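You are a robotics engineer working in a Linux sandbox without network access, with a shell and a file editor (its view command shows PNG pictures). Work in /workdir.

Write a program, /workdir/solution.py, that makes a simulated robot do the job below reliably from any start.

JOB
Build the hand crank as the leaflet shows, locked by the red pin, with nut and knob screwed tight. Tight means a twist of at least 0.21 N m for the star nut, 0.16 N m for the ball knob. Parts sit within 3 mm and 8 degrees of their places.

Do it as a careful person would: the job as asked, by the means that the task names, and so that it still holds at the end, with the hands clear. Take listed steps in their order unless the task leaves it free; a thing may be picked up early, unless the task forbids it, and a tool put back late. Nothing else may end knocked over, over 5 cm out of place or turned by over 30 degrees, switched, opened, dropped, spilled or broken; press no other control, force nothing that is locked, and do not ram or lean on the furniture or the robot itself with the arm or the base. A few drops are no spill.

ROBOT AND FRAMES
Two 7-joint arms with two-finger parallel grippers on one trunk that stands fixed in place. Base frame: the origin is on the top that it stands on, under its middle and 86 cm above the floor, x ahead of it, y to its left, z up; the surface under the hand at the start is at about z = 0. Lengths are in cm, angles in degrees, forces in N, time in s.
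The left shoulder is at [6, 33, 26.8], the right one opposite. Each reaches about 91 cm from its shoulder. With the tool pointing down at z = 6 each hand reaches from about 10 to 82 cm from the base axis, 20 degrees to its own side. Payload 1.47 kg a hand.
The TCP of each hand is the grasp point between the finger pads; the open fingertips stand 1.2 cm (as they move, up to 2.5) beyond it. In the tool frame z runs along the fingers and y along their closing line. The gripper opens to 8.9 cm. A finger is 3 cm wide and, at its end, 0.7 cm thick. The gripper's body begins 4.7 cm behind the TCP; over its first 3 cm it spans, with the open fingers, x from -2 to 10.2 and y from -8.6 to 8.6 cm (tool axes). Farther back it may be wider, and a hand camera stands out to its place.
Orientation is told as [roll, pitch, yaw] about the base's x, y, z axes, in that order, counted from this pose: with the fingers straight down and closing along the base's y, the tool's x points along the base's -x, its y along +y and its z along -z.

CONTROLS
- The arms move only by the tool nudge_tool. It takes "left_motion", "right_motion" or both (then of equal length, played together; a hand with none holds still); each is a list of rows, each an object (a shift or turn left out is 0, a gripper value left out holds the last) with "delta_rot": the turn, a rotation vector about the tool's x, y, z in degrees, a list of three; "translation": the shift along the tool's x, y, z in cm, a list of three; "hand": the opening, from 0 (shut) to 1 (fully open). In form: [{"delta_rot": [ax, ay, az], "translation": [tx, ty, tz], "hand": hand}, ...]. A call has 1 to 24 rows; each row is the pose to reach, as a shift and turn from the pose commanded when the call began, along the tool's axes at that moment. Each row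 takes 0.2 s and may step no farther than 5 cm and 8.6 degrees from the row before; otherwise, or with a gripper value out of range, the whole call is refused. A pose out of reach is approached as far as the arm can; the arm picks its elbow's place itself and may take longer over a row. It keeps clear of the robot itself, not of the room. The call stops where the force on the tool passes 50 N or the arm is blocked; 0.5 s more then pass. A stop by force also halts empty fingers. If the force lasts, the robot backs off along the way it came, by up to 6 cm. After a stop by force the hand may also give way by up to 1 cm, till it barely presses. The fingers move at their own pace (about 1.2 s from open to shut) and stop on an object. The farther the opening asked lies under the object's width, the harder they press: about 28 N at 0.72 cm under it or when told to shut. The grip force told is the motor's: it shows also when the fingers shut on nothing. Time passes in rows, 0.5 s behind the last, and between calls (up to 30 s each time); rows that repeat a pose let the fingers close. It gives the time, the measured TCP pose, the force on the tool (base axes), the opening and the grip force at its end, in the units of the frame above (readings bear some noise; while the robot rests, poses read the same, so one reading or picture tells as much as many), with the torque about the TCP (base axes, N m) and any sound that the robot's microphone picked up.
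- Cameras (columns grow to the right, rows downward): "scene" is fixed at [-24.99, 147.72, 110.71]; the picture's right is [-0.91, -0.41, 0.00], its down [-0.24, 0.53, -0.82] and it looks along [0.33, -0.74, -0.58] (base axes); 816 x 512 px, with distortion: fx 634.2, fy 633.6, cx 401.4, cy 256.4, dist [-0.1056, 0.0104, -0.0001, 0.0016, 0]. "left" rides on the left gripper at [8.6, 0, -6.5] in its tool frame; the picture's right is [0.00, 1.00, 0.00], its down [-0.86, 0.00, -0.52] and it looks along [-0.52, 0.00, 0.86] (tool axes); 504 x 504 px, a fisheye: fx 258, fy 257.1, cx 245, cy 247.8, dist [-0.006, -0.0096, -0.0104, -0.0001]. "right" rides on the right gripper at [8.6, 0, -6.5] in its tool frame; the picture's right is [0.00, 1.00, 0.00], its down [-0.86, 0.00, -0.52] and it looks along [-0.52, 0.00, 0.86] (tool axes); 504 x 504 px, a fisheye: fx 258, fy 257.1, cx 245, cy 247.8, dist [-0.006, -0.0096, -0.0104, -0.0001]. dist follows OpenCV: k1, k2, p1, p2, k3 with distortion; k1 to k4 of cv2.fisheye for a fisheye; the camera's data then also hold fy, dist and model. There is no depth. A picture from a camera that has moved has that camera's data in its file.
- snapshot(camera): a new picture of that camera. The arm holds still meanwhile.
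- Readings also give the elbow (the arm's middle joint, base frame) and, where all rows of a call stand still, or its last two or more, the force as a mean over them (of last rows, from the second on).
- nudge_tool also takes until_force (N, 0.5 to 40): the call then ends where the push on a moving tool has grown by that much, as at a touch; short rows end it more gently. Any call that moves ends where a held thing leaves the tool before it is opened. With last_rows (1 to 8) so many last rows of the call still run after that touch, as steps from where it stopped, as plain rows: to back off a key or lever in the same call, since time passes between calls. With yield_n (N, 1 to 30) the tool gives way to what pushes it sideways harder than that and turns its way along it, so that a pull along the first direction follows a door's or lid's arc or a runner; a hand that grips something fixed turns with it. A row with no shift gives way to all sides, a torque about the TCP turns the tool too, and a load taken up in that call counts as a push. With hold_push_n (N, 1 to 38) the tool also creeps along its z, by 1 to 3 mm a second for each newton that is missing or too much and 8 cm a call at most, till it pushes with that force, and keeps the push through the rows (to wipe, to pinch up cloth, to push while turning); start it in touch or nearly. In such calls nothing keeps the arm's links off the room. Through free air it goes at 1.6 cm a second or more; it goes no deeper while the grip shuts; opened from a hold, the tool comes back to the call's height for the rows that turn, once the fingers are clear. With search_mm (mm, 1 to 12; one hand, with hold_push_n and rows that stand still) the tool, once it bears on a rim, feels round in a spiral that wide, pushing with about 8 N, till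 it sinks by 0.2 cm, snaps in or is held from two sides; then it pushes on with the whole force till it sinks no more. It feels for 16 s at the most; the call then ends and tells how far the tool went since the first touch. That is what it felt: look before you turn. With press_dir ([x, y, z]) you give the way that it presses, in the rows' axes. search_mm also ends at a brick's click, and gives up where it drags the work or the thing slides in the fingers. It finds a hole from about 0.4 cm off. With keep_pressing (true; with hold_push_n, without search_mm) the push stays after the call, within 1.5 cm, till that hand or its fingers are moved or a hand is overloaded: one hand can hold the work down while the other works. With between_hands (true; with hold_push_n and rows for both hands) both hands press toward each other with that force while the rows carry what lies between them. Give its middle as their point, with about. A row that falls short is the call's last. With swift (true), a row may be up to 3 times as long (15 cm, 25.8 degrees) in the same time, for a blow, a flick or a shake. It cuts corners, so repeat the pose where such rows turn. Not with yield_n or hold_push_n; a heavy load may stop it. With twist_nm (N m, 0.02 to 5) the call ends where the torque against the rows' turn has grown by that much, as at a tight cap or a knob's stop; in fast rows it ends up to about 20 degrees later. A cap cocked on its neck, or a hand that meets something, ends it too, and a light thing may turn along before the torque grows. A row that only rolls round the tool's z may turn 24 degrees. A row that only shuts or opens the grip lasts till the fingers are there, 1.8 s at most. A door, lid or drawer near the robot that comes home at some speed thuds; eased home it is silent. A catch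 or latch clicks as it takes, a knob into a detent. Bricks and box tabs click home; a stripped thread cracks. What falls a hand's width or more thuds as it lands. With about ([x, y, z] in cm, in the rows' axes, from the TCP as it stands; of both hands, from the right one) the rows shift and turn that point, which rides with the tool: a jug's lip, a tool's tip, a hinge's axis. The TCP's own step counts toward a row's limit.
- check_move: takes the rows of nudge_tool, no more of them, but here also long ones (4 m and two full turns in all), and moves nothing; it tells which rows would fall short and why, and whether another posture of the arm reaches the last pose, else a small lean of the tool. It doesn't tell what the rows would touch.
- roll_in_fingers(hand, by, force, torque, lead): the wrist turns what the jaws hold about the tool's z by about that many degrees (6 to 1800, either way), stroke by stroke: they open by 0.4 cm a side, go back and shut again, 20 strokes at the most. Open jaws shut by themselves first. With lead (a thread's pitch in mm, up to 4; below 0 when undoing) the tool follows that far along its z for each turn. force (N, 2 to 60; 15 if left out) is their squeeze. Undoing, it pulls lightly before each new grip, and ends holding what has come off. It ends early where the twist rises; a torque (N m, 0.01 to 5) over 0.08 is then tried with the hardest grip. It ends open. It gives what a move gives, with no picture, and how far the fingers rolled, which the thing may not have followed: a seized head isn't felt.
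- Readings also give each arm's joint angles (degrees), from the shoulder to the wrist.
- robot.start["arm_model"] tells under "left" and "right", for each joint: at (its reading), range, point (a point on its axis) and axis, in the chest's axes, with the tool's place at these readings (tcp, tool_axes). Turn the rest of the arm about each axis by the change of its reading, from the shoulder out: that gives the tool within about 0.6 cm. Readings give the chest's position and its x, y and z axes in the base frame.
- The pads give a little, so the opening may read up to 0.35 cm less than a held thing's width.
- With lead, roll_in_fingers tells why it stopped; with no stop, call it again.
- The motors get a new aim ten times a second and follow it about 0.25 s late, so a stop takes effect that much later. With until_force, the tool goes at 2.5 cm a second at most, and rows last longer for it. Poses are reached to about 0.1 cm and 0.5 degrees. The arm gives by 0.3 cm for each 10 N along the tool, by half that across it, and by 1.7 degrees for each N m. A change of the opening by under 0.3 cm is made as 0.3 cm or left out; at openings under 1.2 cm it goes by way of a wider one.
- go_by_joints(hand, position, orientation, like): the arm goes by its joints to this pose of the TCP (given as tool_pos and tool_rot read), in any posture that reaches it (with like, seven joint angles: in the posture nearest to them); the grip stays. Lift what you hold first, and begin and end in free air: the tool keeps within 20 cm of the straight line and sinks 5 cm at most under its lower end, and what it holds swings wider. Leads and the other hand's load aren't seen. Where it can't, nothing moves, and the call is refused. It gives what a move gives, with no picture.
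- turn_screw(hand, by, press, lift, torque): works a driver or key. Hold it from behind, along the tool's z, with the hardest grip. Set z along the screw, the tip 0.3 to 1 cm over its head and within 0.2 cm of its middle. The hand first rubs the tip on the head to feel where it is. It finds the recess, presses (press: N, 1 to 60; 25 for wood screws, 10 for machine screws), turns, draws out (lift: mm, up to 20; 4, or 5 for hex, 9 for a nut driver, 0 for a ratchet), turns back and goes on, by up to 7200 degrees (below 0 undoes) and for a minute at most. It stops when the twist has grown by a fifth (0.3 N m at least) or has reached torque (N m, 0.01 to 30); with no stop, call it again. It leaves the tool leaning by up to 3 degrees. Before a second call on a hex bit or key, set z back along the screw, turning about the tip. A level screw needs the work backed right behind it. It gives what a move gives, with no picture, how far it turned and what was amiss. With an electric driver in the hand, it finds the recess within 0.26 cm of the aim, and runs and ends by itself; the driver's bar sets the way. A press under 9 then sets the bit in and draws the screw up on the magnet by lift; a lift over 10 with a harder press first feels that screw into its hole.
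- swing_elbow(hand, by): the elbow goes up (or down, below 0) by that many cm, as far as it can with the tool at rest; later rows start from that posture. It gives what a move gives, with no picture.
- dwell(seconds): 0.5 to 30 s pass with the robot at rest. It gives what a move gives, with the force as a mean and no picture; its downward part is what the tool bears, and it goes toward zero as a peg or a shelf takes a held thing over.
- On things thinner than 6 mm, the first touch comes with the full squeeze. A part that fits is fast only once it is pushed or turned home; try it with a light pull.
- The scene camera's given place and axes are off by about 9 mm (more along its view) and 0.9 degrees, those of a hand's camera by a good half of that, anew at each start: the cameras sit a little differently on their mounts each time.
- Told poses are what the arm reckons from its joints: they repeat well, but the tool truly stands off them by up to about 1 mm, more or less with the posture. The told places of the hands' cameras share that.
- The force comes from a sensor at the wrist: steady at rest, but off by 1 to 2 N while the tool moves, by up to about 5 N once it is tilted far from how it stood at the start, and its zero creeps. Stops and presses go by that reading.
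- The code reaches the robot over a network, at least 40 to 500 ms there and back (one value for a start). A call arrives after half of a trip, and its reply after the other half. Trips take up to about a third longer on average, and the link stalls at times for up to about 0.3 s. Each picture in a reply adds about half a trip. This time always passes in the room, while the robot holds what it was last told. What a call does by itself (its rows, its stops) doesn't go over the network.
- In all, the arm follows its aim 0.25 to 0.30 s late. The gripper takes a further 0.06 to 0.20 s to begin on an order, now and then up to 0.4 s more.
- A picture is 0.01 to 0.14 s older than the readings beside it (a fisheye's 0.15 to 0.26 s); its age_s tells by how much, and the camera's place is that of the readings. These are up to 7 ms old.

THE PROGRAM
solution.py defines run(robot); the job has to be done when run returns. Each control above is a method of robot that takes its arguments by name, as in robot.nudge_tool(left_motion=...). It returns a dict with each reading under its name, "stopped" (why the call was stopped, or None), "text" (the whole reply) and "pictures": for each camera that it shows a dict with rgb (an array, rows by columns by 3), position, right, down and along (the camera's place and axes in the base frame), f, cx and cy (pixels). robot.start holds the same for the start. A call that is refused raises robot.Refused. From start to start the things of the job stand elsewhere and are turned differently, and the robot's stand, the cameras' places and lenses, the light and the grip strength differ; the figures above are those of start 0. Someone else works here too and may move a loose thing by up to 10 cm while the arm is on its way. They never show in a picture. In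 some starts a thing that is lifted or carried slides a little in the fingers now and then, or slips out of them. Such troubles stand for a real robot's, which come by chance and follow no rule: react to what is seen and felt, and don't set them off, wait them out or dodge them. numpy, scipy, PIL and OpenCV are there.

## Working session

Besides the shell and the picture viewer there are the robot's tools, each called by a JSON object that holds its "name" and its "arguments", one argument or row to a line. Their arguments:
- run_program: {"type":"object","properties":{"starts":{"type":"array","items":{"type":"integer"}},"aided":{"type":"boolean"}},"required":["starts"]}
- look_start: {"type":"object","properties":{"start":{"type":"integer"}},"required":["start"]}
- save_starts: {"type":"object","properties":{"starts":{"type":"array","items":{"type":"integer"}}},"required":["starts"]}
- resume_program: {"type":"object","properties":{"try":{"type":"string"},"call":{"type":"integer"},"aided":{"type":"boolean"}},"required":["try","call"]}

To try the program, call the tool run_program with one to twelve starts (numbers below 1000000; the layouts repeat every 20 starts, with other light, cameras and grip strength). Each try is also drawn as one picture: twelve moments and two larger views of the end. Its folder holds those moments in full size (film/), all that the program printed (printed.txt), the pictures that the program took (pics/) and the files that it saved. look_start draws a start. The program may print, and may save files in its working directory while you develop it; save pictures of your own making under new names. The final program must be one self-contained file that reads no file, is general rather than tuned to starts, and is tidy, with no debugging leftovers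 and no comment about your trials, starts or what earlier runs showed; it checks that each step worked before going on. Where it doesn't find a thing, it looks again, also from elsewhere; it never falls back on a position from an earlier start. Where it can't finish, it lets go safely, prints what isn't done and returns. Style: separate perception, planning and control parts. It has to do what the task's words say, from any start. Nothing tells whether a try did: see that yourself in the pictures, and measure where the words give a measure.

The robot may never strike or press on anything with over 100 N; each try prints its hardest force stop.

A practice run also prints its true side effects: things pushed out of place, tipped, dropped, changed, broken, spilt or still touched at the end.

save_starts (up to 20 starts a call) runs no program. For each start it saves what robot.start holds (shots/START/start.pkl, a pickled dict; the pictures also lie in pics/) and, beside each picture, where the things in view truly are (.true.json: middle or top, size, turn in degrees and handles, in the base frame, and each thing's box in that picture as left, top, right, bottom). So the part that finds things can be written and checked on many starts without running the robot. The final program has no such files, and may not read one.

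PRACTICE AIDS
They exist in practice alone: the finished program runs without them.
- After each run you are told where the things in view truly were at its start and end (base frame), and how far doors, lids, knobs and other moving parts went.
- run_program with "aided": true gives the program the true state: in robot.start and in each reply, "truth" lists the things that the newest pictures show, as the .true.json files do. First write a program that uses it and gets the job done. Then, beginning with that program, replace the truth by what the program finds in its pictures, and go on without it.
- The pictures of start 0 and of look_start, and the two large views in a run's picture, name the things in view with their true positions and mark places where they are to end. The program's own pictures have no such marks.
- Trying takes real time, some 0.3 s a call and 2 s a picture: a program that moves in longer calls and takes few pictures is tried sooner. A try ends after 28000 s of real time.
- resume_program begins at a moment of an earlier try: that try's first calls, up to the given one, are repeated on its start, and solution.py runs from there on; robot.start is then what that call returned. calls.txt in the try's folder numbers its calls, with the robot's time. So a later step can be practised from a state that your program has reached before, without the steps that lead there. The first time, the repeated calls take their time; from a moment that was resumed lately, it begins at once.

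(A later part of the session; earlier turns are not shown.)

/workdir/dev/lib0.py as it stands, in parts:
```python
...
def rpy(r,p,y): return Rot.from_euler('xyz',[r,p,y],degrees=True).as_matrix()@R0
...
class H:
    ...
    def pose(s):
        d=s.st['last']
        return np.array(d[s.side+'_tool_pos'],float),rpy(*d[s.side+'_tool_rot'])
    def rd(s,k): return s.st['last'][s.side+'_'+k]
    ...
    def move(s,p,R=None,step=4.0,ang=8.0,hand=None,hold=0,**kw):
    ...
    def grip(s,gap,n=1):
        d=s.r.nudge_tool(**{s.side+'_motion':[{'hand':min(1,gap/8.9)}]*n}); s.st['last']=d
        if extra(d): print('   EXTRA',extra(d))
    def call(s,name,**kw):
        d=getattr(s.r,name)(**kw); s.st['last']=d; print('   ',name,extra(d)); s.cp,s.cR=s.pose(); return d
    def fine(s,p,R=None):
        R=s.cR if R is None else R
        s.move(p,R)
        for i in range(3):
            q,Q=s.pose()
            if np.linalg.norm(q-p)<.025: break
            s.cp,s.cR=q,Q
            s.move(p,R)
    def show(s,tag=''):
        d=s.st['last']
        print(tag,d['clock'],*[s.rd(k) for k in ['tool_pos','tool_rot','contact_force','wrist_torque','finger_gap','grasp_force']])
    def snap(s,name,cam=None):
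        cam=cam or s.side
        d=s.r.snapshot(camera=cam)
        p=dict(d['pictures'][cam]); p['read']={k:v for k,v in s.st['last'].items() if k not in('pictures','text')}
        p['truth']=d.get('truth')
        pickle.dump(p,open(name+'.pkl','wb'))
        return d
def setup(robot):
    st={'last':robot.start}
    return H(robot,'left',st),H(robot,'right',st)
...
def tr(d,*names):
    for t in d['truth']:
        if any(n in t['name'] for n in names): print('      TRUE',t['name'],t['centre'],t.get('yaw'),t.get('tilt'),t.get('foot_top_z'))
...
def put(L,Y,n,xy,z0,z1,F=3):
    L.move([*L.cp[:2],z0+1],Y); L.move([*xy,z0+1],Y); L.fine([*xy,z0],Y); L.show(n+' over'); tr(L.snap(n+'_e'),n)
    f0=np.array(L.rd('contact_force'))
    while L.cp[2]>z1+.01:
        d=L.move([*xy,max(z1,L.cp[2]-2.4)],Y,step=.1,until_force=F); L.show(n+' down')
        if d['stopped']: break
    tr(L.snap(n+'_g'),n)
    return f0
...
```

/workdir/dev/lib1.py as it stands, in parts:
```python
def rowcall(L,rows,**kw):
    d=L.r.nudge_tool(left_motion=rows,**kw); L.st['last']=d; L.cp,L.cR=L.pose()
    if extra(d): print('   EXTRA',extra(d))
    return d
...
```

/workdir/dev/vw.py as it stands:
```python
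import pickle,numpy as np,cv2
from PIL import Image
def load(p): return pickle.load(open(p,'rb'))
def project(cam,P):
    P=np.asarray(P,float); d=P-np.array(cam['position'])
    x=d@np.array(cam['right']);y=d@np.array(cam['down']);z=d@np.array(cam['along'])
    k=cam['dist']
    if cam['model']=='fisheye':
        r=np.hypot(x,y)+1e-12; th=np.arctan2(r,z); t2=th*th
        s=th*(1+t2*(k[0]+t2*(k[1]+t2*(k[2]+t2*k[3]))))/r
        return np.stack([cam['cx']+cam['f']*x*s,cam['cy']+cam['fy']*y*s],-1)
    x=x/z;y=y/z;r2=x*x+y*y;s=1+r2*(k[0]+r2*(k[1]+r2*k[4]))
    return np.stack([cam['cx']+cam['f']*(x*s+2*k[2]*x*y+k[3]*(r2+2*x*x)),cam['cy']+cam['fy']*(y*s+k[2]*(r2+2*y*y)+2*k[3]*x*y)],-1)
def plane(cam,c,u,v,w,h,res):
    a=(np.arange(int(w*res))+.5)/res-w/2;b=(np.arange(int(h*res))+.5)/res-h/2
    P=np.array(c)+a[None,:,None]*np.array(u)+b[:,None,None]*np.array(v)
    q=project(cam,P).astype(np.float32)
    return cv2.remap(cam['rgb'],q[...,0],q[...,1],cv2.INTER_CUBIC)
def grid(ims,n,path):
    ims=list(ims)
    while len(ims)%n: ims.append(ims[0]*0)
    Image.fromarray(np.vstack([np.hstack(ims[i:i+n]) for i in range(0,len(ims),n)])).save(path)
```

{"name": "resume_program", "arguments": {
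  "try": "019_start1",
  "call": 160,
  "aided": true
}}

```text
start 1: the program ran to its end; ended at 344 s after 93 calls; force stops 0; side effects: crank nut is still touched; picture: runs/020_start1/film.png
truly, at the start (base frame, cm): bronze thrust washer middle [26.8, 38.0, 4.3], turned -90.0 degrees; brass bushing middle [30.3, 45.5, 5.2], turned -90.0 degrees; chain sprocket middle [38.3, 39.0, 5.1], turned -90.0 degrees; crank arm middle [41.8, 2.2, 4.5], turned -90.0 degrees; steel top washer middle [25.8, 30.0, 4.2], turned -90.0 degrees; lock pin middle [31.3, -3.5, 6.9], turned -90.0 degrees; star nut middle [26.3, 12.0, 4.1], turned -90.0 degrees; ball knob middle [28.3, 4.0, 5.3], turned -90.0 degrees; nut middle [58.4, 41.8, 37.6], turned 102.0 degrees; wing nut middle [58.4, 32.0, 38.1], turned 102.0 degrees; plywood sample middle [30.0, 61.0, 0.6], turned 90.0 degrees; bottom third sixteen-drawer parts cabinet drawer middle [61.3, 40.2, 38.9], slid to 0.0 (shut 0.0, open 12.5); bottom right sixteen-drawer parts cabinet drawer middle [61.3, 30.5, 38.9], slid to 0.0 (shut 0.0, open 12.5); crank mount middle [36.3, 21.0, 8.1], turned -90.0 degrees; crank leaflet middle [58.0, 18.0, 13.0], turned -90.0 degrees; crank parts board middle [34.3, 21.0, 4.3], turned -90.0 degrees
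truly, at the end (base frame, cm): bronze thrust washer middle [36.2, 25.9, 6.8], turned -89.0 degrees; chain sprocket middle [36.2, 26.0, 8.9], turned -89.0 degrees; crank arm middle [36.3, 20.1, 9.9], turned -89.0 degrees; steel top washer middle [36.2, 26.0, 11.0], turned -90.0 degrees; lock pin middle [31.3, -3.5, 6.9], turned -90.0 degrees; star nut middle [36.2, 26.0, 12.6], turned -90.0 degrees; ball knob middle [28.3, 4.0, 5.3], turned -90.0 degrees; crank mount middle [36.3, 21.0, 8.1], turned -90.0 degrees; crank parts board middle [34.3, 21.0, 4.3], turned -90.0 degrees; crank leaflet middle [58.0, 18.0, 13.0], turned -90.0 degrees; nail middle [56.0, -25.0, 8.1], slid to 0.0 (shut 0.0, open 3.6); burred steel strip middle [41.0, -25.0, 0.3], turned 86.0 degrees; block with a started nail middle [56.0, -25.0, 3.2], turned 83.0 degrees; corded drill middle [39.1, -50.1, 3.1], turned 180.0 degrees; drill chuck middle [50.6, -43.5, 3.1], turned to 0.0 degrees (shut 0.0, open 360.0); drill trigger middle [37.0, -48.4, 2.3], slid to -0.0 (shut 0.0, open 0.8)
truly, parts that move: bottom third sixteen-drawer parts cabinet drawer slides from 0 (shut) to 125 (open) mm: 0 at the start, 0 to 0 on the way, 0 at the end; bottom right sixteen-drawer parts cabinet drawer slides from 0 (shut) to 125 (open) mm: 0 at the start, 0 to 0 on the way, 0 at the end; nail slides from 0 (shut) to 36 (open) mm: 0 at the start, 0 to 0 on the way, 0 at the end; drill chuck turns from 0 (shut) to 360 (open) degrees: 0 at the start, 0 to 0 on the way, 0 at the end; drill trigger slides from 0 (shut) to 8 (open) mm: -0 at the start, -0 to -0 on the way, -0 at the end
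] [0.2, -0.3, 0.1] [0.07, -0.01, 0.0] 4.4 27.6
      TRUE crank arm [41.8, 2.2, 7.4] -90.0 0 [6.2, 8.7]
arm over 272.4 [36.27, 25.98, 15.81] [0.0, -0.2, -89.9] [0.4, 0.3, -1.2] [0.02, 0.06, 0.0] 4.4 27.1
      TRUE crank arm [36.3, 20.1, 14.5] -90.0 0 [13.2, 15.7]
arm down 278.9 [36.22, 26.02, 13.34] [0.0, -0.2, -89.9] [0.3, -0.2, -1.3] [0.09, 0.04, 0.0] 4.4 27.0
   EXTRA stopped in row 22 (left hand): TOUCH
arm down 284.0 [36.24, 26.02, 11.46] [0.0, -0.3, -89.9] [0.1, -0.1, 0.3] [0.05, 0.01, 0.01] 4.4 27.4
      TRUE crank arm [36.3, 20.1, 10.1] -90.0 0 [8.9, 11.4]
      TRUE crank arm [36.3, 20.1, 9.9] -89.0 4 [8.1, 11.6]
      TRUE crank mount [36.3, 21.0, 8.1] -90.0 0 [3.3, 12.9]
steel grip 300.3 [25.78, 29.99, 6.39] [-0.1, 0.2, -90.3] [0.2, 0.1, 0.7] [-0.02, 0.06, 0.01] 2.99 28.1
      TRUE steel top washer [25.8, 30.0, 7.3] -90.0 0 [7.1, 7.4]
      TRUE burred steel strip [41.0, -25.0, 0.3] 86.0 0 [0.0, 0.5]
steel over 308.5 [36.21, 26.08, 15.62] [0.4, -0.3, -89.7] [0.4, 0.0, 0.2] [0.0, 0.06, 0.0] 2.99 27.3
      TRUE steel top washer [36.2, 26.1, 13.4] -89.0 1 [13.2, 13.6]
      TRUE burred steel strip [41.0, -25.0, 0.3] 86.0 0 [0.0, 0.5]
steel down 315.1 [36.26, 26.04, 13.3] [0.4, -0.3, -89.8] [0.0, -0.2, 1.8] [-0.11, 0.06, 0.0] 2.99 28.1
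   EXTRA stopped in row 3 (left hand): TOUCH
steel down 316.4 [36.24, 26.02, 13.28] [0.4, -0.3, -89.8] [0.2, 0.3, 1.0] [-0.08, 0.08, 0.0] 2.99 27.9
      TRUE steel top washer [36.2, 26.0, 11.1] -89.0 1 [10.9, 11.2]
      TRUE burred steel strip [41.0, -25.0, 0.3] 86.0 0 [0.0, 0.5]
      TRUE steel top washer [36.2, 26.0, 11.0] -90.0 1 [10.8, 11.2]
      TRUE crank mount [36.3, 21.0, 8.1] -90.0 0 [3.3, 12.9]
      TRUE burred steel strip [41.0, -25.0, 0.3] 86.0 0 [0.0, 0.5]
star grip 330.3 [26.29, 12.03, 6.14] [-0.1, -0.3, -89.6] [0.3, 0.3, 0.6] [-0.04, 0.06, 0.0] 3.12 28.1
      TRUE star nut [26.3, 12.0, 7.0] -90.0 0 [6.2, 7.8]
      TRUE block with a started nail [56.0, -25.0, 3.2] 83.0 0 [0.0, 6.4]
star over 340.0 [36.21, 26.0, 16.08] [-0.1, -0.3, -90.1] [0.1, -0.2, 0.1] [0.02, 0.03, 0.01] 3.12 27.7
      TRUE star nut [36.2, 26.0, 14.0] -90.0 0 [13.2, 14.8]
      TRUE block with a started nail [56.0, -25.0, 3.2] 83.0 0 [0.0, 6.4]
   EXTRA stopped in row 14 (left hand): TOUCH
star down 343.7 [36.22, 26.01, 14.72] [-0.1, -0.3, -90.1] [0.5, 0.8, -0.1] [-0.03, 0.04, 0.0] 3.12 27.6
      TRUE star nut [36.2, 26.0, 12.6] -90.0 0 [11.8, 13.4]
      TRUE block with a started nail [56.0, -25.0, 3.2] 83.0 0 [0.0, 6.4]
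```

```bash
cd /workdir; cat > dev/e7.py <<'EOF'
def run(robot):
    L,R=setup(robot)
    Y=rpy(0,0,-90); S=(36.2,26.0)
    L.show('start')
    for k in range(5):
        d=L.call('roll_in_fingers',hand='left',by=720,force=15,torque=.3,lead=1.25); L.show('roll'); print(L.rd('joint angles'))
        tr(L.snap('r%d'%k),'star','arm','steel top')
        if d['stopped']: break
EOF
cat dev/lib0.py dev/lib1.py dev/e7.py > solution.py; tail -1 runs/020_start1/calls.txt; cd dev; python -c "
from vw import *
grid([load('../runs/020_start1/%s.pkl'%n)['rgb'] for n in ['stack_sprocket','stack_arm','stack_steel','arm_e','steel_e','star_e']],3,'../v/a.png')"
```

```text
253 343.8 s snapshot
```

{"name": "resume_program", "arguments": {
  "try": "020_start1",
  "call": 253,
  "aided": true
}}

```text
start 1: the program ran to its end; ended at 509 s after 8 calls; force stops 0; side effects: none; picture: runs/021_start1/film.png
truly, at the start (base frame, cm): bronze thrust washer middle [26.8, 38.0, 4.3], turned -90.0 degrees; brass bushing middle [30.3, 45.5, 5.2], turned -90.0 degrees; chain sprocket middle [38.3, 39.0, 5.1], turned -90.0 degrees; crank arm middle [41.8, 2.2, 4.5], turned -90.0 degrees; steel top washer middle [25.8, 30.0, 4.2], turned -90.0 degrees; lock pin middle [31.3, -3.5, 6.9], turned -90.0 degrees; star nut middle [26.3, 12.0, 4.1], turned -90.0 degrees; ball knob middle [28.3, 4.0, 5.3], turned -90.0 degrees; nut middle [58.4, 41.8, 37.6], turned 102.0 degrees; wing nut middle [58.4, 32.0, 38.1], turned 102.0 degrees; plywood sample middle [30.0, 61.0, 0.6], turned 90.0 degrees; bottom third sixteen-drawer parts cabinet drawer middle [61.3, 40.2, 38.9], slid to 0.0 (shut 0.0, open 12.5); bottom right sixteen-drawer parts cabinet drawer middle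 [61.3, 30.5, 38.9], slid to 0.0 (shut 0.0, open 12.5); crank mount middle [36.3, 21.0, 8.1], turned -90.0 degrees; crank leaflet middle [58.0, 18.0, 13.0], turned -90.0 degrees; crank parts board middle [34.3, 21.0, 4.3], turned -90.0 degrees
truly, at the end (base frame, cm): bronze thrust washer middle [36.2, 26.1, 6.8], turned -89.0 degrees; chain sprocket middle [36.2, 26.1, 8.8], turned -90.0 degrees; crank arm middle [36.2, 20.3, 10.0], turned -90.0 degrees; steel top washer middle [36.2, 26.1, 10.9], turned -90.0 degrees; lock pin middle [31.3, -3.5, 6.9], turned -90.0 degrees; star nut middle [36.2, 26.1, 11.9], turned -103.0 degrees; ball knob middle [28.3, 4.0, 5.3], turned -90.0 degrees; crank mount middle [36.2, 21.1, 8.1], turned -90.0 degrees; crank parts board middle [34.3, 21.0, 4.3], turned -90.0 degrees; crank leaflet middle [58.0, 18.0, 13.0], turned -90.0 degrees; nail middle [56.0, -25.0, 8.1], slid to 0.0 (shut 0.0, open 3.6); burred steel strip middle [41.0, -25.0, 0.3], turned 86.0 degrees; block with a started nail middle [56.0, -25.0, 3.2], turned 83.0 degrees; corded drill middle [39.1, -50.1, 3.1], turned 180.0 degrees; drill chuck middle [50.6, -43.5, 3.1], turned to 0.0 degrees (shut 0.0, open 360.0); drill trigger middle [37.0, -48.4, 2.3], slid to -0.0 (shut 0.0, open 0.8)
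truly, parts that move: bottom third sixteen-drawer parts cabinet drawer slides from 0 (shut) to 125 (open) mm: 0 at the start, 0 to 0 on the way, 0 at the end; bottom right sixteen-drawer parts cabinet drawer slides from 0 (shut) to 125 (open) mm: 0 at the start, 0 to 0 on the way, 0 at the end; nail slides from 0 (shut) to 36 (open) mm: 0 at the start, 0 to 0 on the way, 0 at the end; drill chuck turns from 0 (shut) to 360 (open) degrees: 0 at the start, 0 to 0 on the way, 0 at the end; drill trigger slides from 0 (shut) to 8 (open) mm: -0 at the start, -0 to -0 on the way, -0 at the end
start 343.8 [36.21, 26.0, 14.74] [-0.1, -0.3, -90.1] [0.4, 0.7, -0.1] [-0.01, 0.02, 0.0] 3.12 27.8
    roll_in_fingers fingers rolled: 720.0 | strokes: 5
roll 386.7 [36.25, 26.02, 14.52] [0.4, 0.4, 89.0] [0.1, -0.1, 0.5] [0.0, 0.01, -0.01] 4.73 0.0
[39.6, -27.6, -27.1, 154.9, -15.1, 51.3, -66.1]
      TRUE crank arm [36.2, 20.2, 9.9] -90.0 4 [8.1, 11.6]
      TRUE steel top washer [36.2, 26.0, 11.0] -90.0 1 [10.8, 11.2]
      TRUE star nut [36.2, 26.0, 12.4] -91.0 0 [11.6, 13.2]
      TRUE block with a started nail [56.0, -25.0, 3.2] 83.0 0 [0.0, 6.4]
    roll_in_fingers fingers rolled: 720.0 | strokes: 6
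roll 440.4 [36.23, 26.02, 14.31] [0.6, 0.4, 88.5] [-0.3, -0.1, 0.6] [-0.01, -0.04, 0.01] 4.73 0.0
[42.1, -27.7, -29.7, 154.8, -16.5, 51.4, -65.6]
      TRUE crank arm [36.2, 20.2, 9.9] -90.0 4 [8.1, 11.6]
      TRUE steel top washer [36.2, 26.1, 11.0] -90.0 1 [10.8, 11.2]
      TRUE star nut [36.2, 26.1, 12.1] -91.0 0 [11.3, 12.9]
      TRUE block with a started nail [56.0, -25.0, 3.2] 83.0 0 [0.0, 6.4]
    roll_in_fingers fingers rolled: 720.0 | strokes: 6
roll 494.3 [36.23, 26.05, 14.08] [0.5, 0.6, 88.0] [0.3, 0.2, 0.4] [-0.04, 0.05, 0.0] 4.73 0.0
[42.7, -27.7, -30.5, 155.2, -16.9, 50.8, -65.9]
      TRUE crank arm [36.2, 20.3, 10.0] -90.0 2 [8.4, 11.6]
      TRUE steel top washer [36.2, 26.1, 10.9] -90.0 0 [10.8, 11.1]
      TRUE star nut [36.2, 26.1, 11.9] -91.0 0 [11.1, 12.7]
      TRUE block with a started nail [56.0, -25.0, 3.2] 83.0 0 [0.0, 6.4]
    roll_in_fingers fingers rolled: 21.0 | strokes: 2 | stopped: the twist at the wrist rose to the torque asked for
roll 508.3 [36.24, 26.07, 14.07] [0.4, 0.4, 63.0] [0.1, 0.2, -0.1] [-0.05, 0.03, 0.0] 4.64 0.1
[46.7, -28.7, -34.3, 154.9, -19.8, 51.6, -88.5]
      TRUE crank arm [36.2, 20.3, 10.0] -90.0 2 [8.4, 11.6]
      TRUE steel top washer [36.2, 26.1, 10.9] -90.0 0 [10.8, 11.1]
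      TRUE star nut [36.2, 26.1, 11.9] -103.0 0 [11.1, 12.7]
      TRUE block with a started nail [56.0, -25.0, 3.2] 83.0 0 [0.0, 6.4]
```

View /workdir/v/a.png

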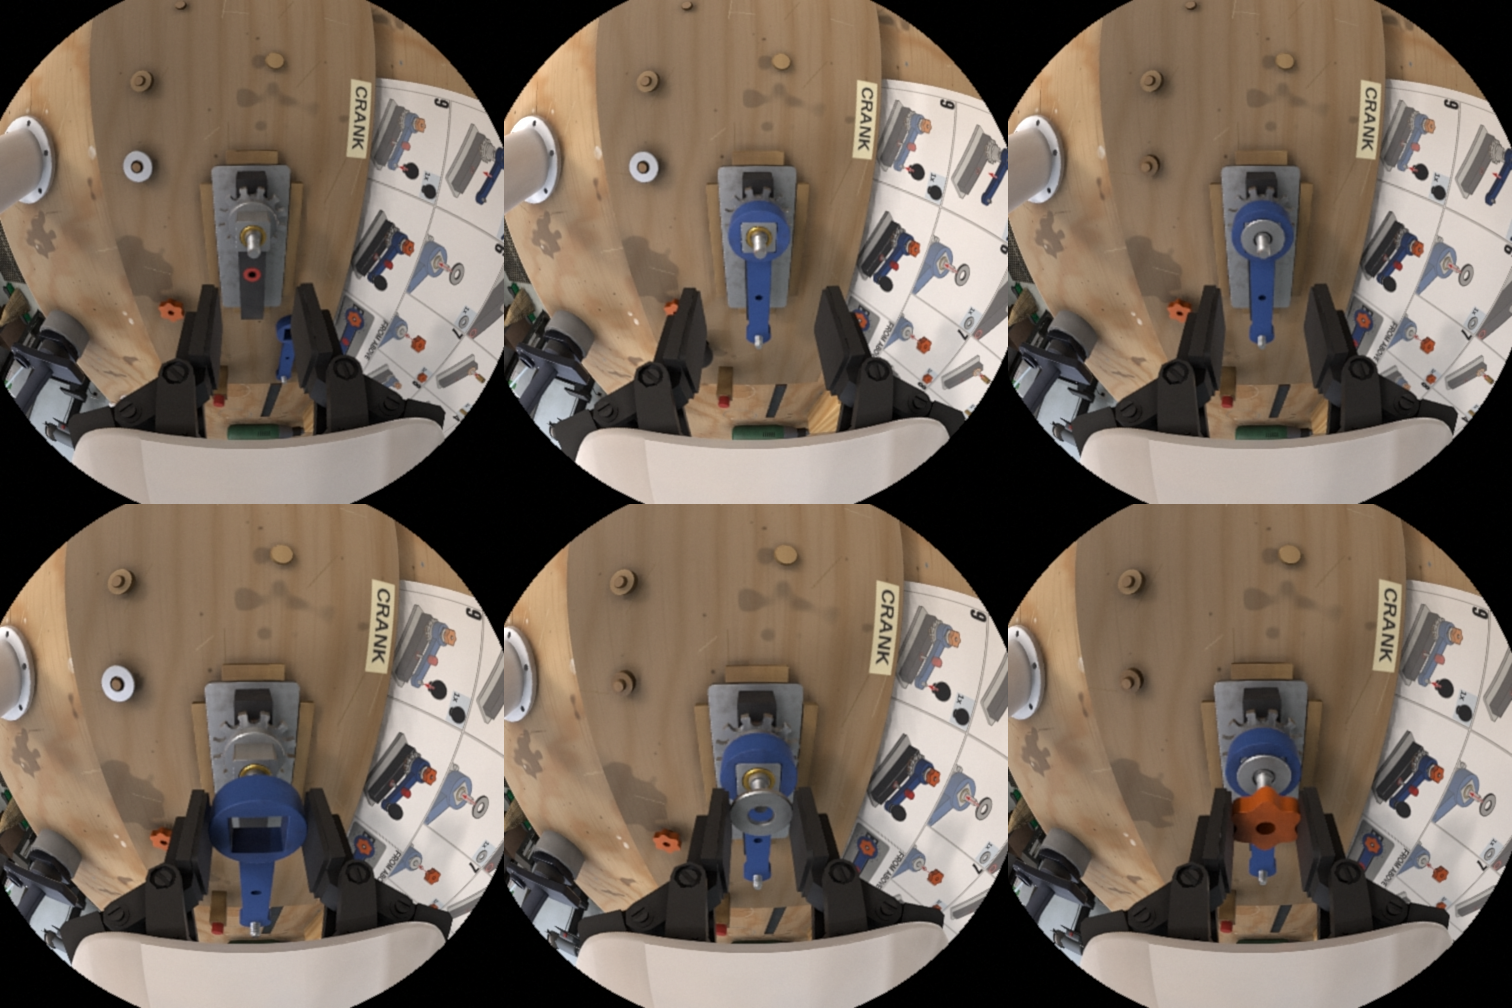

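```bash
cd /workdir; cat > dev/e7.py <<'EOF'
def run(robot):
    L,R=setup(robot)
    Y=rpy(0,0,-90); S=(36.2,26.0)
    L.move(L.cp+[0,0,5]); L.move(L.cp,rpy(0,0,0)); L.move(L.cp,Y); L.show('back'); print(L.rd('joint angles'))
    L.move([36.2,19.6,18],Y); L.snap('stack_nut')
    L.grip(3.3); L.move([*L.cp[:2],20],Y); L.move([31.3,-3.5,20],Y); L.fine([31.3,-3.5,15],Y); L.snap('pin_a')
    L.fine([31.3,-3.5,8.9+2.5],Y); L.snap('pin_b'); L.grip(0); L.show('pin grip'); L.snap('pin_c')
    for k in range(3):
        L.move(L.cp+[0,0,2.2],step=.5,hold=1); L.show('pull')
    tr(L.snap('pin_d'),'pin')
    Hh=(36.2,19.6)
    L.move([*L.cp[:2],22],Y); L.move([*Hh,22],Y); L.fine([*Hh,10.4+5.4+2.5],Y); tr(L.snap('pin_e'),'pin','arm')
    for k in range(6):
        d=L.move([*Hh,max(12,L.cp[2]-2.4)],Y,step=.1,until_force=3); L.show('pin down')
        if d['stopped']:
            tr(L.snap('pin_f%d'%k),'pin','arm')
            if L.cp[2]<12.9: break
            rowcall(L,[{}]*2,hold_push_n=4,search_mm=3); L.show('search'); Hh=L.cp[:2]
    tr(L.snap('pin_g'),'pin','arm')
    L.grip(3.3); L.move(L.cp+[0,0,5],Y); tr(L.snap('pin_h'),'pin','arm')
    L.grip(5.5); L.move([*L.cp[:2],20],Y); L.move([28.3,4,20],Y); L.fine([28.3,4,11],Y); L.snap('knob_a')
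    L.fine([28.3,4,4.5+2.4],Y); L.grip(0); L.show('knob grip'); L.move(L.cp+[0,0,3],step=1,hold=1); tr(L.snap('knob_d'),'knob')
    T=(36.2,13.6)
    put(L,Y,'knob',T,11.8+1.2+2.4,9.6+1.2+2.4)
EOF
cat dev/lib0.py dev/lib1.py dev/e7.py > solution.py; tail -1 runs/021_start1/calls.txt
```

```text
261 508.5 s snapshot
```

{"name": "resume_program", "arguments": {
  "try": "021_start1",
  "call": 261,
  "aided": true
}}

```text
start 1: the program ran to its end; ended at 585 s after 67 calls; force stops 0; side effects: crank knob is still touched; picture: runs/022_start1/film.png
truly, at the start (base frame, cm): bronze thrust washer middle [26.8, 38.0, 4.3], turned -90.0 degrees; brass bushing middle [30.3, 45.5, 5.2], turned -90.0 degrees; chain sprocket middle [38.3, 39.0, 5.1], turned -90.0 degrees; crank arm middle [41.8, 2.2, 4.5], turned -90.0 degrees; steel top washer middle [25.8, 30.0, 4.2], turned -90.0 degrees; lock pin middle [31.3, -3.5, 6.9], turned -90.0 degrees; star nut middle [26.3, 12.0, 4.1], turned -90.0 degrees; ball knob middle [28.3, 4.0, 5.3], turned -90.0 degrees; nut middle [58.4, 41.8, 37.6], turned 102.0 degrees; wing nut middle [58.4, 32.0, 38.1], turned 102.0 degrees; plywood sample middle [30.0, 61.0, 0.6], turned 90.0 degrees; bottom third sixteen-drawer parts cabinet drawer middle [61.3, 40.2, 38.9], slid to 0.0 (shut 0.0, open 12.5); bottom right sixteen-drawer parts cabinet drawer middle [61.3, 30.5, 38.9], slid to 0.0 (shut 0.0, open 12.5); crank mount middle [36.3, 21.0, 8.1], turned -90.0 degrees; crank leaflet middle [58.0, 18.0, 13.0], turned -90.0 degrees; crank parts board middle [34.3, 21.0, 4.3], turned -90.0 degrees
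truly, at the end (base frame, cm): chain sprocket middle [36.2, 26.1, 8.9], turned -90.0 degrees; crank arm middle [36.2, 20.3, 9.9], turned -90.0 degrees; steel top washer middle [36.2, 26.1, 10.9], turned -90.0 degrees; lock pin middle [15.4, 10.4, 0.7], turned -7.0 degrees; star nut middle [36.2, 26.1, 11.9], turned -103.0 degrees; ball knob middle [35.8, 13.4, 12.8], turned -89.0 degrees; crank mount middle [36.2, 21.1, 8.1], turned -90.0 degrees; crank parts board middle [34.3, 21.0, 4.3], turned -90.0 degrees; crank leaflet middle [58.0, 18.0, 13.0], turned -90.0 degrees; nail middle [56.0, -25.0, 8.1], slid to 0.0 (shut 0.0, open 3.6); burred steel strip middle [41.0, -25.0, 0.3], turned 86.0 degrees; block with a started nail middle [56.0, -25.0, 3.2], turned 83.0 degrees; corded drill middle [39.1, -50.1, 3.1], turned 180.0 degrees; drill chuck middle [50.6, -43.5, 3.1], turned to 0.0 degrees (shut 0.0, open 360.0); drill trigger middle [37.0, -48.4, 2.3], slid to -0.0 (shut 0.0, open 0.8)
truly, parts that move: bottom third sixteen-drawer parts cabinet drawer slides from 0 (shut) to 125 (open) mm: 0 at the start, 0 to 0 on the way, 0 at the end; bottom right sixteen-drawer parts cabinet drawer slides from 0 (shut) to 125 (open) mm: 0 at the start, 0 to 0 on the way, 0 at the end; nail slides from 0 (shut) to 36 (open) mm: 0 at the start, 0 to 0 on the way, 0 at the end; drill chuck turns from 0 (shut) to 360 (open) degrees: 0 at the start, 0 to 0 on the way, 0 at the end; drill trigger slides from 0 (shut) to 8 (open) mm: -0 at the start, -0 to -0 on the way, -0 at the end
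] [0.2, -0.2, 0.6] [0.02, 0.04, 0.0] 1.76 27.7
   EXTRA left hand out of reach, approached as far as the arm can: row 5 (row 5: joint 2, 7 at its end (1 is at the shoulder); short by 0.3 cm and 0.0 degrees)
pin down 551.8 [35.54, 19.17, 19.12] [-0.3, 1.1, -88.9] [-0.1, 0.1, 0.3] [-0.02, 0.0, 0.01] 1.76 28.0
   EXTRA left hand out of reach, approached as far as the arm can: row 6 (row 6: joint 2, 7 at its end (1 is at the shoulder); short by 0.4 cm and 1.0 degrees)
pin down 553.6 [35.52, 19.07, 18.72] [-0.3, 1.1, -88.4] [-0.2, -0.2, 0.2] [0.01, -0.01, 0.0] 1.76 28.2
      TRUE crank arm [36.2, 20.3, 10.0] -90.0 2 [8.4, 11.6]
      TRUE lock pin [35.5, 19.1, 14.2] -88.0 1 [10.7, 17.6]
      TRUE crank arm [36.2, 20.3, 9.9] -90.0 3 [8.3, 11.6]
      TRUE lock pin [16.1, 10.3, 0.7] -8.0 83 [-0.8, 2.2]
knob grip 569.7 [28.28, 3.99, 6.83] [-0.2, 0.3, -89.8] [0.0, -0.1, 0.6] [-0.01, 0.02, 0.01] 3.76 26.9
      TRUE ball knob [28.3, 4.0, 8.4] -90.0 0 [6.3, 10.5]
   EXTRA left hand out of reach, approached as far as the arm can: row 1 (row 1: joint 2, 7 at its end (1 is at the shoulder); short by 0.5 cm and 1.0 degrees)
   EXTRA left hand out of reach, approached as far as the arm can: row 1 (row 1: joint 2, 7 at its end (1 is at the shoulder); short by 0.3 cm and 1.0 degrees)
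   EXTRA left hand out of reach, approached as far as the arm can: row 1 (row 1: joint 2, 7 at its end (1 is at the shoulder); short by 0.3 cm and 1.0 degrees)
knob over 577.6 [35.94, 13.43, 15.53] [0.0, 0.4, -89.4] [-0.2, -0.2, -0.2] [0.0, -0.03, 0.0] 3.76 27.2
      TRUE ball knob [36.0, 13.4, 14.0] -89.0 0 [11.9, 16.1]
   EXTRA left hand out of reach, approached as far as the arm can: row 9 (row 9: joint 2, 7 at its end (1 is at the shoulder); short by 0.3 cm and 1.0 degrees)
knob down 580.3 [35.88, 13.39, 14.8] [0.0, 0.4, -89.4] [-0.1, -0.3, 0.3] [0.03, -0.01, 0.0] 3.76 27.0
   EXTRA left hand out of reach, approached as far as the arm can: row 8 (row 8: joint 2, 7 at its end (1 is at the shoulder); short by 0.3 cm and 1.0 degrees)
knob down 582.6 [35.8, 13.38, 14.33] [0.0, 0.9, -88.9] [-0.3, 0.1, 0.8] [-0.02, -0.08, 0.0] 3.76 27.4
   EXTRA left hand out of reach, approached as far as the arm can: row 5 (row 5: joint 2, 7 at its end (1 is at the shoulder); short by 0.3 cm and 1.0 degrees) | stopped in row 5 (left hand): TOUCH
knob down 584.3 [35.74, 13.37, 14.24] [0.0, 0.9, -88.8] [-0.5, 0.0, 3.7] [0.02, -0.11, -0.01] 3.76 27.4
      TRUE ball knob [35.8, 13.4, 12.8] -89.0 1 [10.7, 14.9]
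```

```bash
cd /workdir; head -14 runs/022_start1/printed.txt | cut -c1-200; python -c "
import pickle,glob
for n in ['stack_nut','pin_a','pin_d','pin_e','knob_a','knob_e']:
    print(n,pickle.load(open('runs/022_start1/%s.pkl'%n,'rb'))['read']['left_joint angles'])
s=pickle.load(open('shots/1/start.pkl','rb'));print(s['arm_model']['left']); print(s['left_joint angles'])
"
```

```text
   EXTRA left hand out of reach, approached as far as the arm can: row 11 (row 11: joint 2, 7 at its end (1 is at the shoulder); short by 0.1 cm and 5.0 degrees)
back 514.9 [36.17, 25.99, 19.18] [-0.1, 0.0, -77.3] [-0.1, 0.1, 0.6] [-0.02, 0.0, 0.0] 4.64 0.0
[123.8, -115.7, -46.6, 140.8, -72.4, 136.6, -175.3]
   EXTRA left hand out of reach, approached as far as the arm can: row 1 (row 1: joint 2, 7 at its end (1 is at the shoulder); short by 2.1 cm and 4.0 degrees)
   EXTRA left hand out of reach, approached as far as the arm can: row 1 (row 1: joint 2, 7 at its end (1 is at the shoulder); short by 0.3 cm and 5.0 degrees)
pin grip 529.5 [31.35, -3.47, 11.46] [-0.2, 0.1, -90.3] [0.1, -0.2, 0.5] [0.03, 0.04, -0.01] 1.76 28.4
pull 531.6 [31.36, -3.51, 13.66] [-0.2, 0.1, -90.3] [0.1, 0.0, 0.5] [0.01, 0.04, 0.0] 1.76 27.8
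pull 533.5 [31.35, -3.5, 15.83] [-0.2, 0.1, -90.3] [0.1, 0.1, 0.6] [-0.03, 0.02, -0.01] 1.76 28.1
pull 535.4 [31.3, -3.5, 18.0] [-0.2, 0.1, -90.3] [0.1, 0.2, 0.2] [-0.03, 0.01, 0.01] 1.76 27.7
      TRUE lock pin [31.3, -3.5, 13.4] -90.0 0 [10.0, 16.8]
   EXTRA left hand out of reach, approached as far as the arm can: row 1 (row 1: joint 2, 7 at its end (1 is at the shoulder); short by 3.3 cm and 0.0 degrees)
   EXTRA left hand out of reach, approached as far as the arm can: row 1 (row 1: joint 2, 7 at its end (1 is at the shoulder); short by 3.1 cm and 0.0 degrees)
   EXTRA left hand out of reach, approached as far as the arm can: row 1 (row 1: joint 2, 7 at its end (1 is at the shoulder); short by 2.8 cm and 1.0 degrees)
   EXTRA left hand out of reach, approached as far as the arm can: row 1 (row 1: joint 2, 7 at its end (1 is at the shoulder); short by 2.5 cm and 1.0 degrees)
stack_nut [126.2, -115.7, -46.7, 140.6, -72.9, 136.7, -175.3]
pin_a [164.6, -94.7, -67.9, 122.0, -81.8, 111.2, -163.1]
pin_d [164.5, -89.1, -66.3, 119.8, -76.7, 109.9, -163.5]
pin_e [143.3, -115.9, -42.0, 135.0, -74.3, 142.0, -175.0]
knob_a [146.9, -97.0, -72.7, 140.4, -80.8, 105.9, -161.9]
knob_e [142.7, -115.5, -55.4, 137.2, -83.6, 132.0, -175.1]
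{'at': [-44.42, -44.11, 11.24, 140.62, 7.87, 82.99, 142.71], 'range': [[-175.0, 175.0], [-116.0, 118.0], [-175.0, 175.0], [-3.0, 181.0], [-175.0, 175.0], [-95.0, 178.0], [-175.0, 175.0]], 'point': [[6.0, 33.0, 0.0], [6.0, 33.0, 0.0], [-8.57, 18.72, 21.04], [-5.21, 20.58, 24.62], [23.23, 40.89, 28.07], [23.23, 40.89, 28.07], [29.28, 45.49, 18.38]], 'axis': [[0.0, 0.0, -1.0], [-0.6999, 0.7142, 0.0], [0.4971, 0.4872, -0.718], [-0.5866, 0.7984, 0.1356], [-0.7899, -0.601, 0.1217], [-0.6056, 0.7958, -0.0003], [-0.0004, 0.0, 1.0]], 'slides': [False, False, False, False, False, False, False], 'tcp': [29.29, 45.49, 3.4], 'tool_axes': [[-1.0, 0.0003, -0.0004], [0.0003, 1.0, 0.0], [0.0004, 0.0, -1.0]]}
[-44.4, -44.1, 11.2, 140.6, 7.9, 83.0, 142.7]
```

```bash
cd /workdir; sed -i "s/L.move(L.cp,rpy(0,0,0)); L.move(L.cp,Y)/L.move(L.cp,rpy(0,0,170)); L.move(L.cp,Y)/" dev/e7.py; cat dev/lib0.py dev/lib1.py dev/e7.py > solution.py
```

```text
(no output)
```

{"name": "resume_program", "arguments": {
  "try": "021_start1",
  "call": 261,
  "aided": true
}}

```text
start 1: the program ran to its end; ended at 592 s after 65 calls; force stops 0; side effects: crank knob is still touched; picture: runs/023_start1/film.png
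truly, at the start (base frame, cm): bronze thrust washer middle [26.8, 38.0, 4.3], turned -90.0 degrees; brass bushing middle [30.3, 45.5, 5.2], turned -90.0 degrees; chain sprocket middle [38.3, 39.0, 5.1], turned -90.0 degrees; crank arm middle [41.8, 2.2, 4.5], turned -90.0 degrees; steel top washer middle [25.8, 30.0, 4.2], turned -90.0 degrees; lock pin middle [31.3, -3.5, 6.9], turned -90.0 degrees; star nut middle [26.3, 12.0, 4.1], turned -90.0 degrees; ball knob middle [28.3, 4.0, 5.3], turned -90.0 degrees; nut middle [58.4, 41.8, 37.6], turned 102.0 degrees; wing nut middle [58.4, 32.0, 38.1], turned 102.0 degrees; plywood sample middle [30.0, 61.0, 0.6], turned 90.0 degrees; bottom third sixteen-drawer parts cabinet drawer middle [61.3, 40.2, 38.9], slid to 0.0 (shut 0.0, open 12.5); bottom right sixteen-drawer parts cabinet drawer middle [61.3, 30.5, 38.9], slid to 0.0 (shut 0.0, open 12.5); crank mount middle [36.3, 21.0, 8.1], turned -90.0 degrees; crank leaflet middle [58.0, 18.0, 13.0], turned -90.0 degrees; crank parts board middle [34.3, 21.0, 4.3], turned -90.0 degrees
truly, at the end (base frame, cm): chain sprocket middle [36.2, 26.1, 8.8], turned -90.0 degrees; crank arm middle [36.2, 20.3, 9.9], turned -90.0 degrees; steel top washer middle [36.2, 26.1, 10.9], turned -90.0 degrees; lock pin middle [36.2, 19.6, 8.0], turned -89.0 degrees; star nut middle [36.2, 26.1, 11.9], turned -103.0 degrees; ball knob middle [36.2, 13.5, 12.4], turned -90.0 degrees; crank mount middle [36.2, 21.1, 8.1], turned -90.0 degrees; crank parts board middle [34.3, 21.0, 4.3], turned -90.0 degrees; crank leaflet middle [58.0, 18.0, 13.0], turned -90.0 degrees; nail middle [56.0, -25.0, 8.1], slid to 0.0 (shut 0.0, open 3.6); burred steel strip middle [41.0, -25.0,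 0.3], turned 86.0 degrees; block with a started nail middle [56.0, -25.0, 3.2], turned 83.0 degrees; corded drill middle [39.1, -50.1, 3.1], turned 180.0 degrees; drill chuck middle [50.6, -43.5, 3.1], turned to 0.0 degrees (shut 0.0, open 360.0); drill trigger middle [37.0, -48.4, 2.3], slid to -0.0 (shut 0.0, open 0.8)
truly, parts that move: bottom third sixteen-drawer parts cabinet drawer slides from 0 (shut) to 125 (open) mm: 0 at the start, 0 to 0 on the way, 0 at the end; bottom right sixteen-drawer parts cabinet drawer slides from 0 (shut) to 125 (open) mm: 0 at the start, 0 to 0 on the way, 0 at the end; nail slides from 0 (shut) to 36 (open) mm: 0 at the start, 0 to 0 on the way, 0 at the end; drill chuck turns from 0 (shut) to 360 (open) degrees: 0 at the start, 0 to 0 on the way, 0 at the end; drill trigger slides from 0 (shut) to 8 (open) mm: -0 at the start, -0 to -0 on the way, -0 at the end
back 516.4 [36.27, 26.12, 19.11] [0.0, -0.2, -90.2] [0.4, 0.1, 0.5] [-0.03, 0.07, 0.0] 4.64 0.1
[4.6, -29.8, 7.5, 150.7, 4.6, 59.0, 98.5]
pin grip 532.7 [31.33, -3.57, 11.43] [-0.1, -0.2, -89.9] [0.0, 0.1, 0.6] [-0.04, -0.01, 0.0] 1.76 27.8
pull 534.8 [31.32, -3.51, 13.58] [0.0, -0.2, -89.9] [0.3, 0.1, 0.4] [-0.02, 0.05, 0.01] 1.76 27.5
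pull 536.6 [31.34, -3.51, 15.8] [0.0, -0.2, -89.9] [0.2, -0.2, 0.3] [0.02, 0.04, 0.0] 1.76 28.2
pull 538.5 [31.33, -3.54, 18.03] [0.0, -0.2, -89.9] [0.3, 0.1, 0.2] [-0.02, 0.06, 0.0] 1.76 27.7
      TRUE lock pin [31.3, -3.5, 13.5] -90.0 0 [10.0, 16.9]
      TRUE crank arm [36.2, 20.3, 10.0] -90.0 2 [8.4, 11.6]
      TRUE lock pin [36.2, 19.7, 13.7] -90.0 0 [10.3, 17.1]
pin down 553.3 [36.17, 19.6, 15.92] [0.0, 0.0, -90.2] [0.1, -0.1, 0.4] [-0.04, 0.01, 0.01] 1.76 27.4
pin down 559.7 [36.18, 19.58, 13.51] [0.0, 0.0, -90.2] [0.0, -0.2, 0.0] [0.0, -0.03, 0.01] 1.76 28.2
   EXTRA stopped in row 11 (left hand): TOUCH
pin down 562.5 [36.21, 19.58, 12.67] [0.1, 0.0, -90.2] [-0.1, -0.3, 1.2] [-0.03, -0.08, 0.01] 1.76 28.1
      TRUE crank arm [36.2, 20.3, 9.9] -90.0 3 [8.3, 11.6]
      TRUE lock pin [36.2, 19.6, 8.1] -90.0 1 [4.7, 11.5]
      TRUE crank arm [36.2, 20.3, 9.9] -90.0 3 [8.3, 11.6]
      TRUE lock pin [36.2, 19.6, 8.1] -90.0 1 [4.7, 11.5]
      TRUE crank arm [36.2, 20.3, 9.9] -90.0 3 [8.3, 11.6]
      TRUE lock pin [36.2, 19.6, 8.1] -90.0 0 [4.7, 11.5]
knob grip 579.3 [28.32, 3.99, 6.92] [-0.2, -0.3, -89.9] [-0.5, 0.1, 0.9] [-0.01, -0.03, 0.01] 3.76 27.2
      TRUE ball knob [28.3, 4.0, 8.3] -90.0 0 [6.3, 10.4]
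knob over 587.2 [36.12, 13.53, 15.37] [0.1, 0.0, -89.9] [-0.5, 0.1, -0.1] [-0.03, -0.06, 0.0] 3.76 27.6
      TRUE ball knob [36.1, 13.6, 13.8] -90.0 0 [11.7, 15.9]
   EXTRA stopped in row 17 (left hand): TOUCH
knob down 591.5 [36.18, 13.53, 13.97] [0.1, 0.0, -89.8] [-0.3, -0.4, 1.4] [0.0, -0.02, 0.01] 3.76 27.4
      TRUE ball knob [36.2, 13.5, 12.4] -90.0 1 [10.3, 14.5]
```

```bash
cd /workdir; cat > dev/e7.py <<'EOF'
def run(robot):
    L,R=setup(robot)
    L.show('start')
    for k in range(4):
        d=L.call('roll_in_fingers',hand='left',by=1080,force=15,torque=.24,lead=1.25); L.show('roll'); print(L.rd('joint angles'))
        tr(L.snap('r%d'%k),'knob','arm','pin')
        if d['stopped'] or 'stopped' in d['text']: break
    print(d['stopped'],[k for k in d if not k.startswith(('left_','right_'))])
    L.grip(0); L.show('grip')
    for k in range(8):
        rowcall(L,[{'delta_rot':[0,0,1]}]*5); L.show('twist')
        if abs(L.rd('wrist_torque')[2])>.2: break
    tr(L.snap('e'),'knob','arm','pin')
EOF
cat dev/lib0.py dev/lib1.py dev/e7.py > solution.py; tail -1 runs/023_start1/calls.txt
```

```text
326 591.7 s snapshot
```

{"name": "resume_program", "arguments": {
  "try": "023_start1",
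  "call": 326,
  "aided": true
}}

```text
start 1: the program ran to its end; ended at 708 s after 14 calls; force stops 0; side effects: crank knob is still touched; picture: runs/024_start1/film.png
truly, at the start (base frame, cm): bronze thrust washer middle [26.8, 38.0, 4.3], turned -90.0 degrees; brass bushing middle [30.3, 45.5, 5.2], turned -90.0 degrees; chain sprocket middle [38.3, 39.0, 5.1], turned -90.0 degrees; crank arm middle [41.8, 2.2, 4.5], turned -90.0 degrees; steel top washer middle [25.8, 30.0, 4.2], turned -90.0 degrees; lock pin middle [31.3, -3.5, 6.9], turned -90.0 degrees; star nut middle [26.3, 12.0, 4.1], turned -90.0 degrees; ball knob middle [28.3, 4.0, 5.3], turned -90.0 degrees; nut middle [58.4, 41.8, 37.6], turned 102.0 degrees; wing nut middle [58.4, 32.0, 38.1], turned 102.0 degrees; plywood sample middle [30.0, 61.0, 0.6], turned 90.0 degrees; bottom third sixteen-drawer parts cabinet drawer middle [61.3, 40.2, 38.9], slid to 0.0 (shut 0.0, open 12.5); bottom right sixteen-drawer parts cabinet drawer middle [61.3, 30.5, 38.9], slid to 0.0 (shut 0.0, open 12.5); crank mount middle [36.3, 21.0, 8.1], turned -90.0 degrees; crank leaflet middle [58.0, 18.0, 13.0], turned -90.0 degrees; crank parts board middle [34.3, 21.0, 4.3], turned -90.0 degrees
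truly, at the end (base frame, cm): bronze thrust washer middle [36.3, 25.9, 6.8], turned -90.0 degrees; chain sprocket middle [36.2, 26.0, 8.9], turned -91.0 degrees; crank arm middle [36.1, 20.2, 9.9], turned -91.0 degrees; steel top washer middle [36.2, 26.0, 10.9], turned -90.0 degrees; lock pin middle [36.2, 19.5, 8.0], turned -91.0 degrees; star nut middle [36.2, 25.9, 11.9], turned -104.0 degrees; ball knob middle [36.0, 13.3, 11.8], turned 3.0 degrees; crank mount middle [36.2, 20.9, 8.1], turned -90.0 degrees; crank parts board middle [34.3, 21.0, 4.3], turned -90.0 degrees; crank leaflet middle [58.0, 18.0, 13.0], turned -90.0 degrees; nail middle [56.0, -25.0, 8.1], slid to 0.0 (shut 0.0, open 3.6); burred steel strip middle [41.0, -25.0, 0.3], turned 86.0 degrees; block with a started nail middle [56.0, -25.0, 3.2], turned 83.0 degrees; corded drill middle [39.1, -50.1, 3.1], turned 180.0 degrees; drill chuck middle [50.6, -43.5, 3.1], turned to 0.0 degrees (shut 0.0, open 360.0); drill trigger middle [37.0, -48.4, 2.3], slid to -0.0 (shut 0.0, open 0.8)
truly, parts that move: bottom third sixteen-drawer parts cabinet drawer slides from 0 (shut) to 125 (open) mm: 0 at the start, 0 to 0 on the way, 0 at the end; bottom right sixteen-drawer parts cabinet drawer slides from 0 (shut) to 125 (open) mm: 0 at the start, 0 to 0 on the way, 0 at the end; nail slides from 0 (shut) to 36 (open) mm: 0 at the start, 0 to 0 on the way, 0 at the end; drill chuck turns from 0 (shut) to 360 (open) degrees: 0 at the start, 0 to 0 on the way, 0 at the end; drill trigger slides from 0 (shut) to 8 (open) mm: -0 at the start, -0 to -0 on the way, -0 at the end
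start 591.7 [36.15, 13.51, 13.96] [0.1, 0.0, -89.8] [-0.3, -0.2, 1.5] [-0.01, -0.02, 0.01] 3.76 27.2
    roll_in_fingers fingers rolled: 1080.0 | strokes: 7
roll 659.8 [36.06, 13.34, 15.36] [0.4, 0.4, 89.8] [-0.1, -0.3, 0.7] [0.03, -0.01, 0.01] 5.57 0.0
[26.6, -15.5, 6.2, 146.0, 2.9, 49.6, -59.5]
      TRUE crank arm [36.1, 20.3, 9.9] -90.0 4 [8.1, 11.7]
      TRUE lock pin [36.2, 19.6, 8.0] -91.0 2 [4.6, 11.5]
      TRUE ball knob [36.0, 13.5, 11.9] -84.0 4 [9.7, 14.2]
    roll_in_fingers fingers rolled: 280.0 | strokes: 3 | stopped: the grip shut on nothing
roll 693.4 [36.08, 13.46, 16.26] [0.6, -0.6, 169.8] [0.3, 0.3, 1.7] [0.01, 0.01, 0.01] 0.0 22.8
[14.9, -17.0, 17.2, 144.9, 7.3, 51.9, 16.7]
      TRUE crank arm [36.2, 20.2, 9.9] -91.0 4 [8.1, 11.7]
      TRUE lock pin [36.2, 19.5, 8.0] -91.0 1 [4.6, 11.4]
      TRUE ball knob [36.0, 13.3, 11.8] 3.0 4 [9.5, 14.0]
the grip shut on nothing ['stopped', 'text', 'clock', 'chest position', 'chest axes', 'fingers rolled', 'strokes', 'truth', 'pictures']
grip 694.5 [36.08, 13.46, 16.27] [0.6, -0.6, 169.8] [0.3, 0.3, 1.7] [0.03, 0.01, 0.0] 0.0 22.2
twist 696.2 [36.09, 13.46, 16.28] [0.6, -0.6, 168.8] [0.1, 0.1, 1.4] [0.01, 0.01, 0.01] 0.0 22.5
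twist 697.9 [36.1, 13.45, 16.25] [0.6, -0.5, 167.8] [-0.1, 0.0, 2.8] [-0.04, -0.04, 0.02] 0.0 22.3
twist 699.5 [35.99, 13.46, 16.32] [0.6, -0.5, 166.8] [0.0, 0.4, 1.8] [-0.02, -0.03, 0.02] 0.0 23.2
twist 701.2 [36.0, 13.46, 16.3] [0.6, -0.5, 165.8] [0.1, 0.0, 3.0] [-0.01, -0.03, 0.01] 0.0 22.8
twist 702.9 [36.0, 13.46, 16.32] [0.6, -0.5, 164.8] [-0.2, 0.2, 1.6] [-0.01, -0.05, 0.01] 0.0 23.0
twist 704.5 [36.01, 13.46, 16.33] [0.6, -0.5, 163.8] [-0.2, 0.2, 1.3] [-0.03, -0.04, 0.01] 0.0 22.7
twist 706.2 [36.01, 13.45, 16.3] [0.6, -0.5, 162.8] [-0.1, -0.3, 3.0] [0.0, -0.05, 0.0] 0.0 22.0
twist 707.9 [36.0, 13.46, 16.33] [0.6, -0.5, 162.0] [0.2, 0.1, 1.5] [-0.01, 0.01, 0.01] 0.0 22.6
      TRUE crank arm [36.1, 20.2, 9.9] -91.0 4 [8.1, 11.6]
      TRUE lock pin [36.2, 19.5, 8.0] -91.0 2 [4.6, 11.4]
      TRUE ball knob [36.0, 13.3, 11.8] 3.0 4 [9.6, 14.0]
```

```bash
cd /workdir; cat > dev/e7.py <<'EOF'
def run(robot):
    L,R=setup(robot)
    L.show('start')
    Y=rpy(0,0,-90)
    L.grip(4.9)
    z=13.9
    def roll(a,per,**kw):
        n=math.ceil(abs(a)/per)
        return rowcall(L,[{'delta_rot':[0,0,a*(i+1)/n]} for i in range(n)],**kw)
    roll(-45,24)
    for k in range(14):
        q,Q=L.pose(); L.move([q[0],q[1],z],rpy(0,0,L.rd('tool_rot')[2]))
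        L.grip(0); L.show('grip')
        d=roll(240,10,twist_nm=.08); L.show('turn')
        if d['stopped']: break
        L.grip(4.9); roll(-240,24); z-=.125*240/360
        if k%3==0: tr(L.snap('e'),'knob','arm')
    for k in range(12):
        rowcall(L,[{'delta_rot':[0,0,2]}]*4); L.show('twist')
        if abs(L.rd('wrist_torque')[2])>1.2: break
    tr(L.snap('e'),'knob','arm','pin')
EOF
cat dev/lib0.py dev/lib1.py dev/e7.py > solution.py
```

```text
(no output)
```

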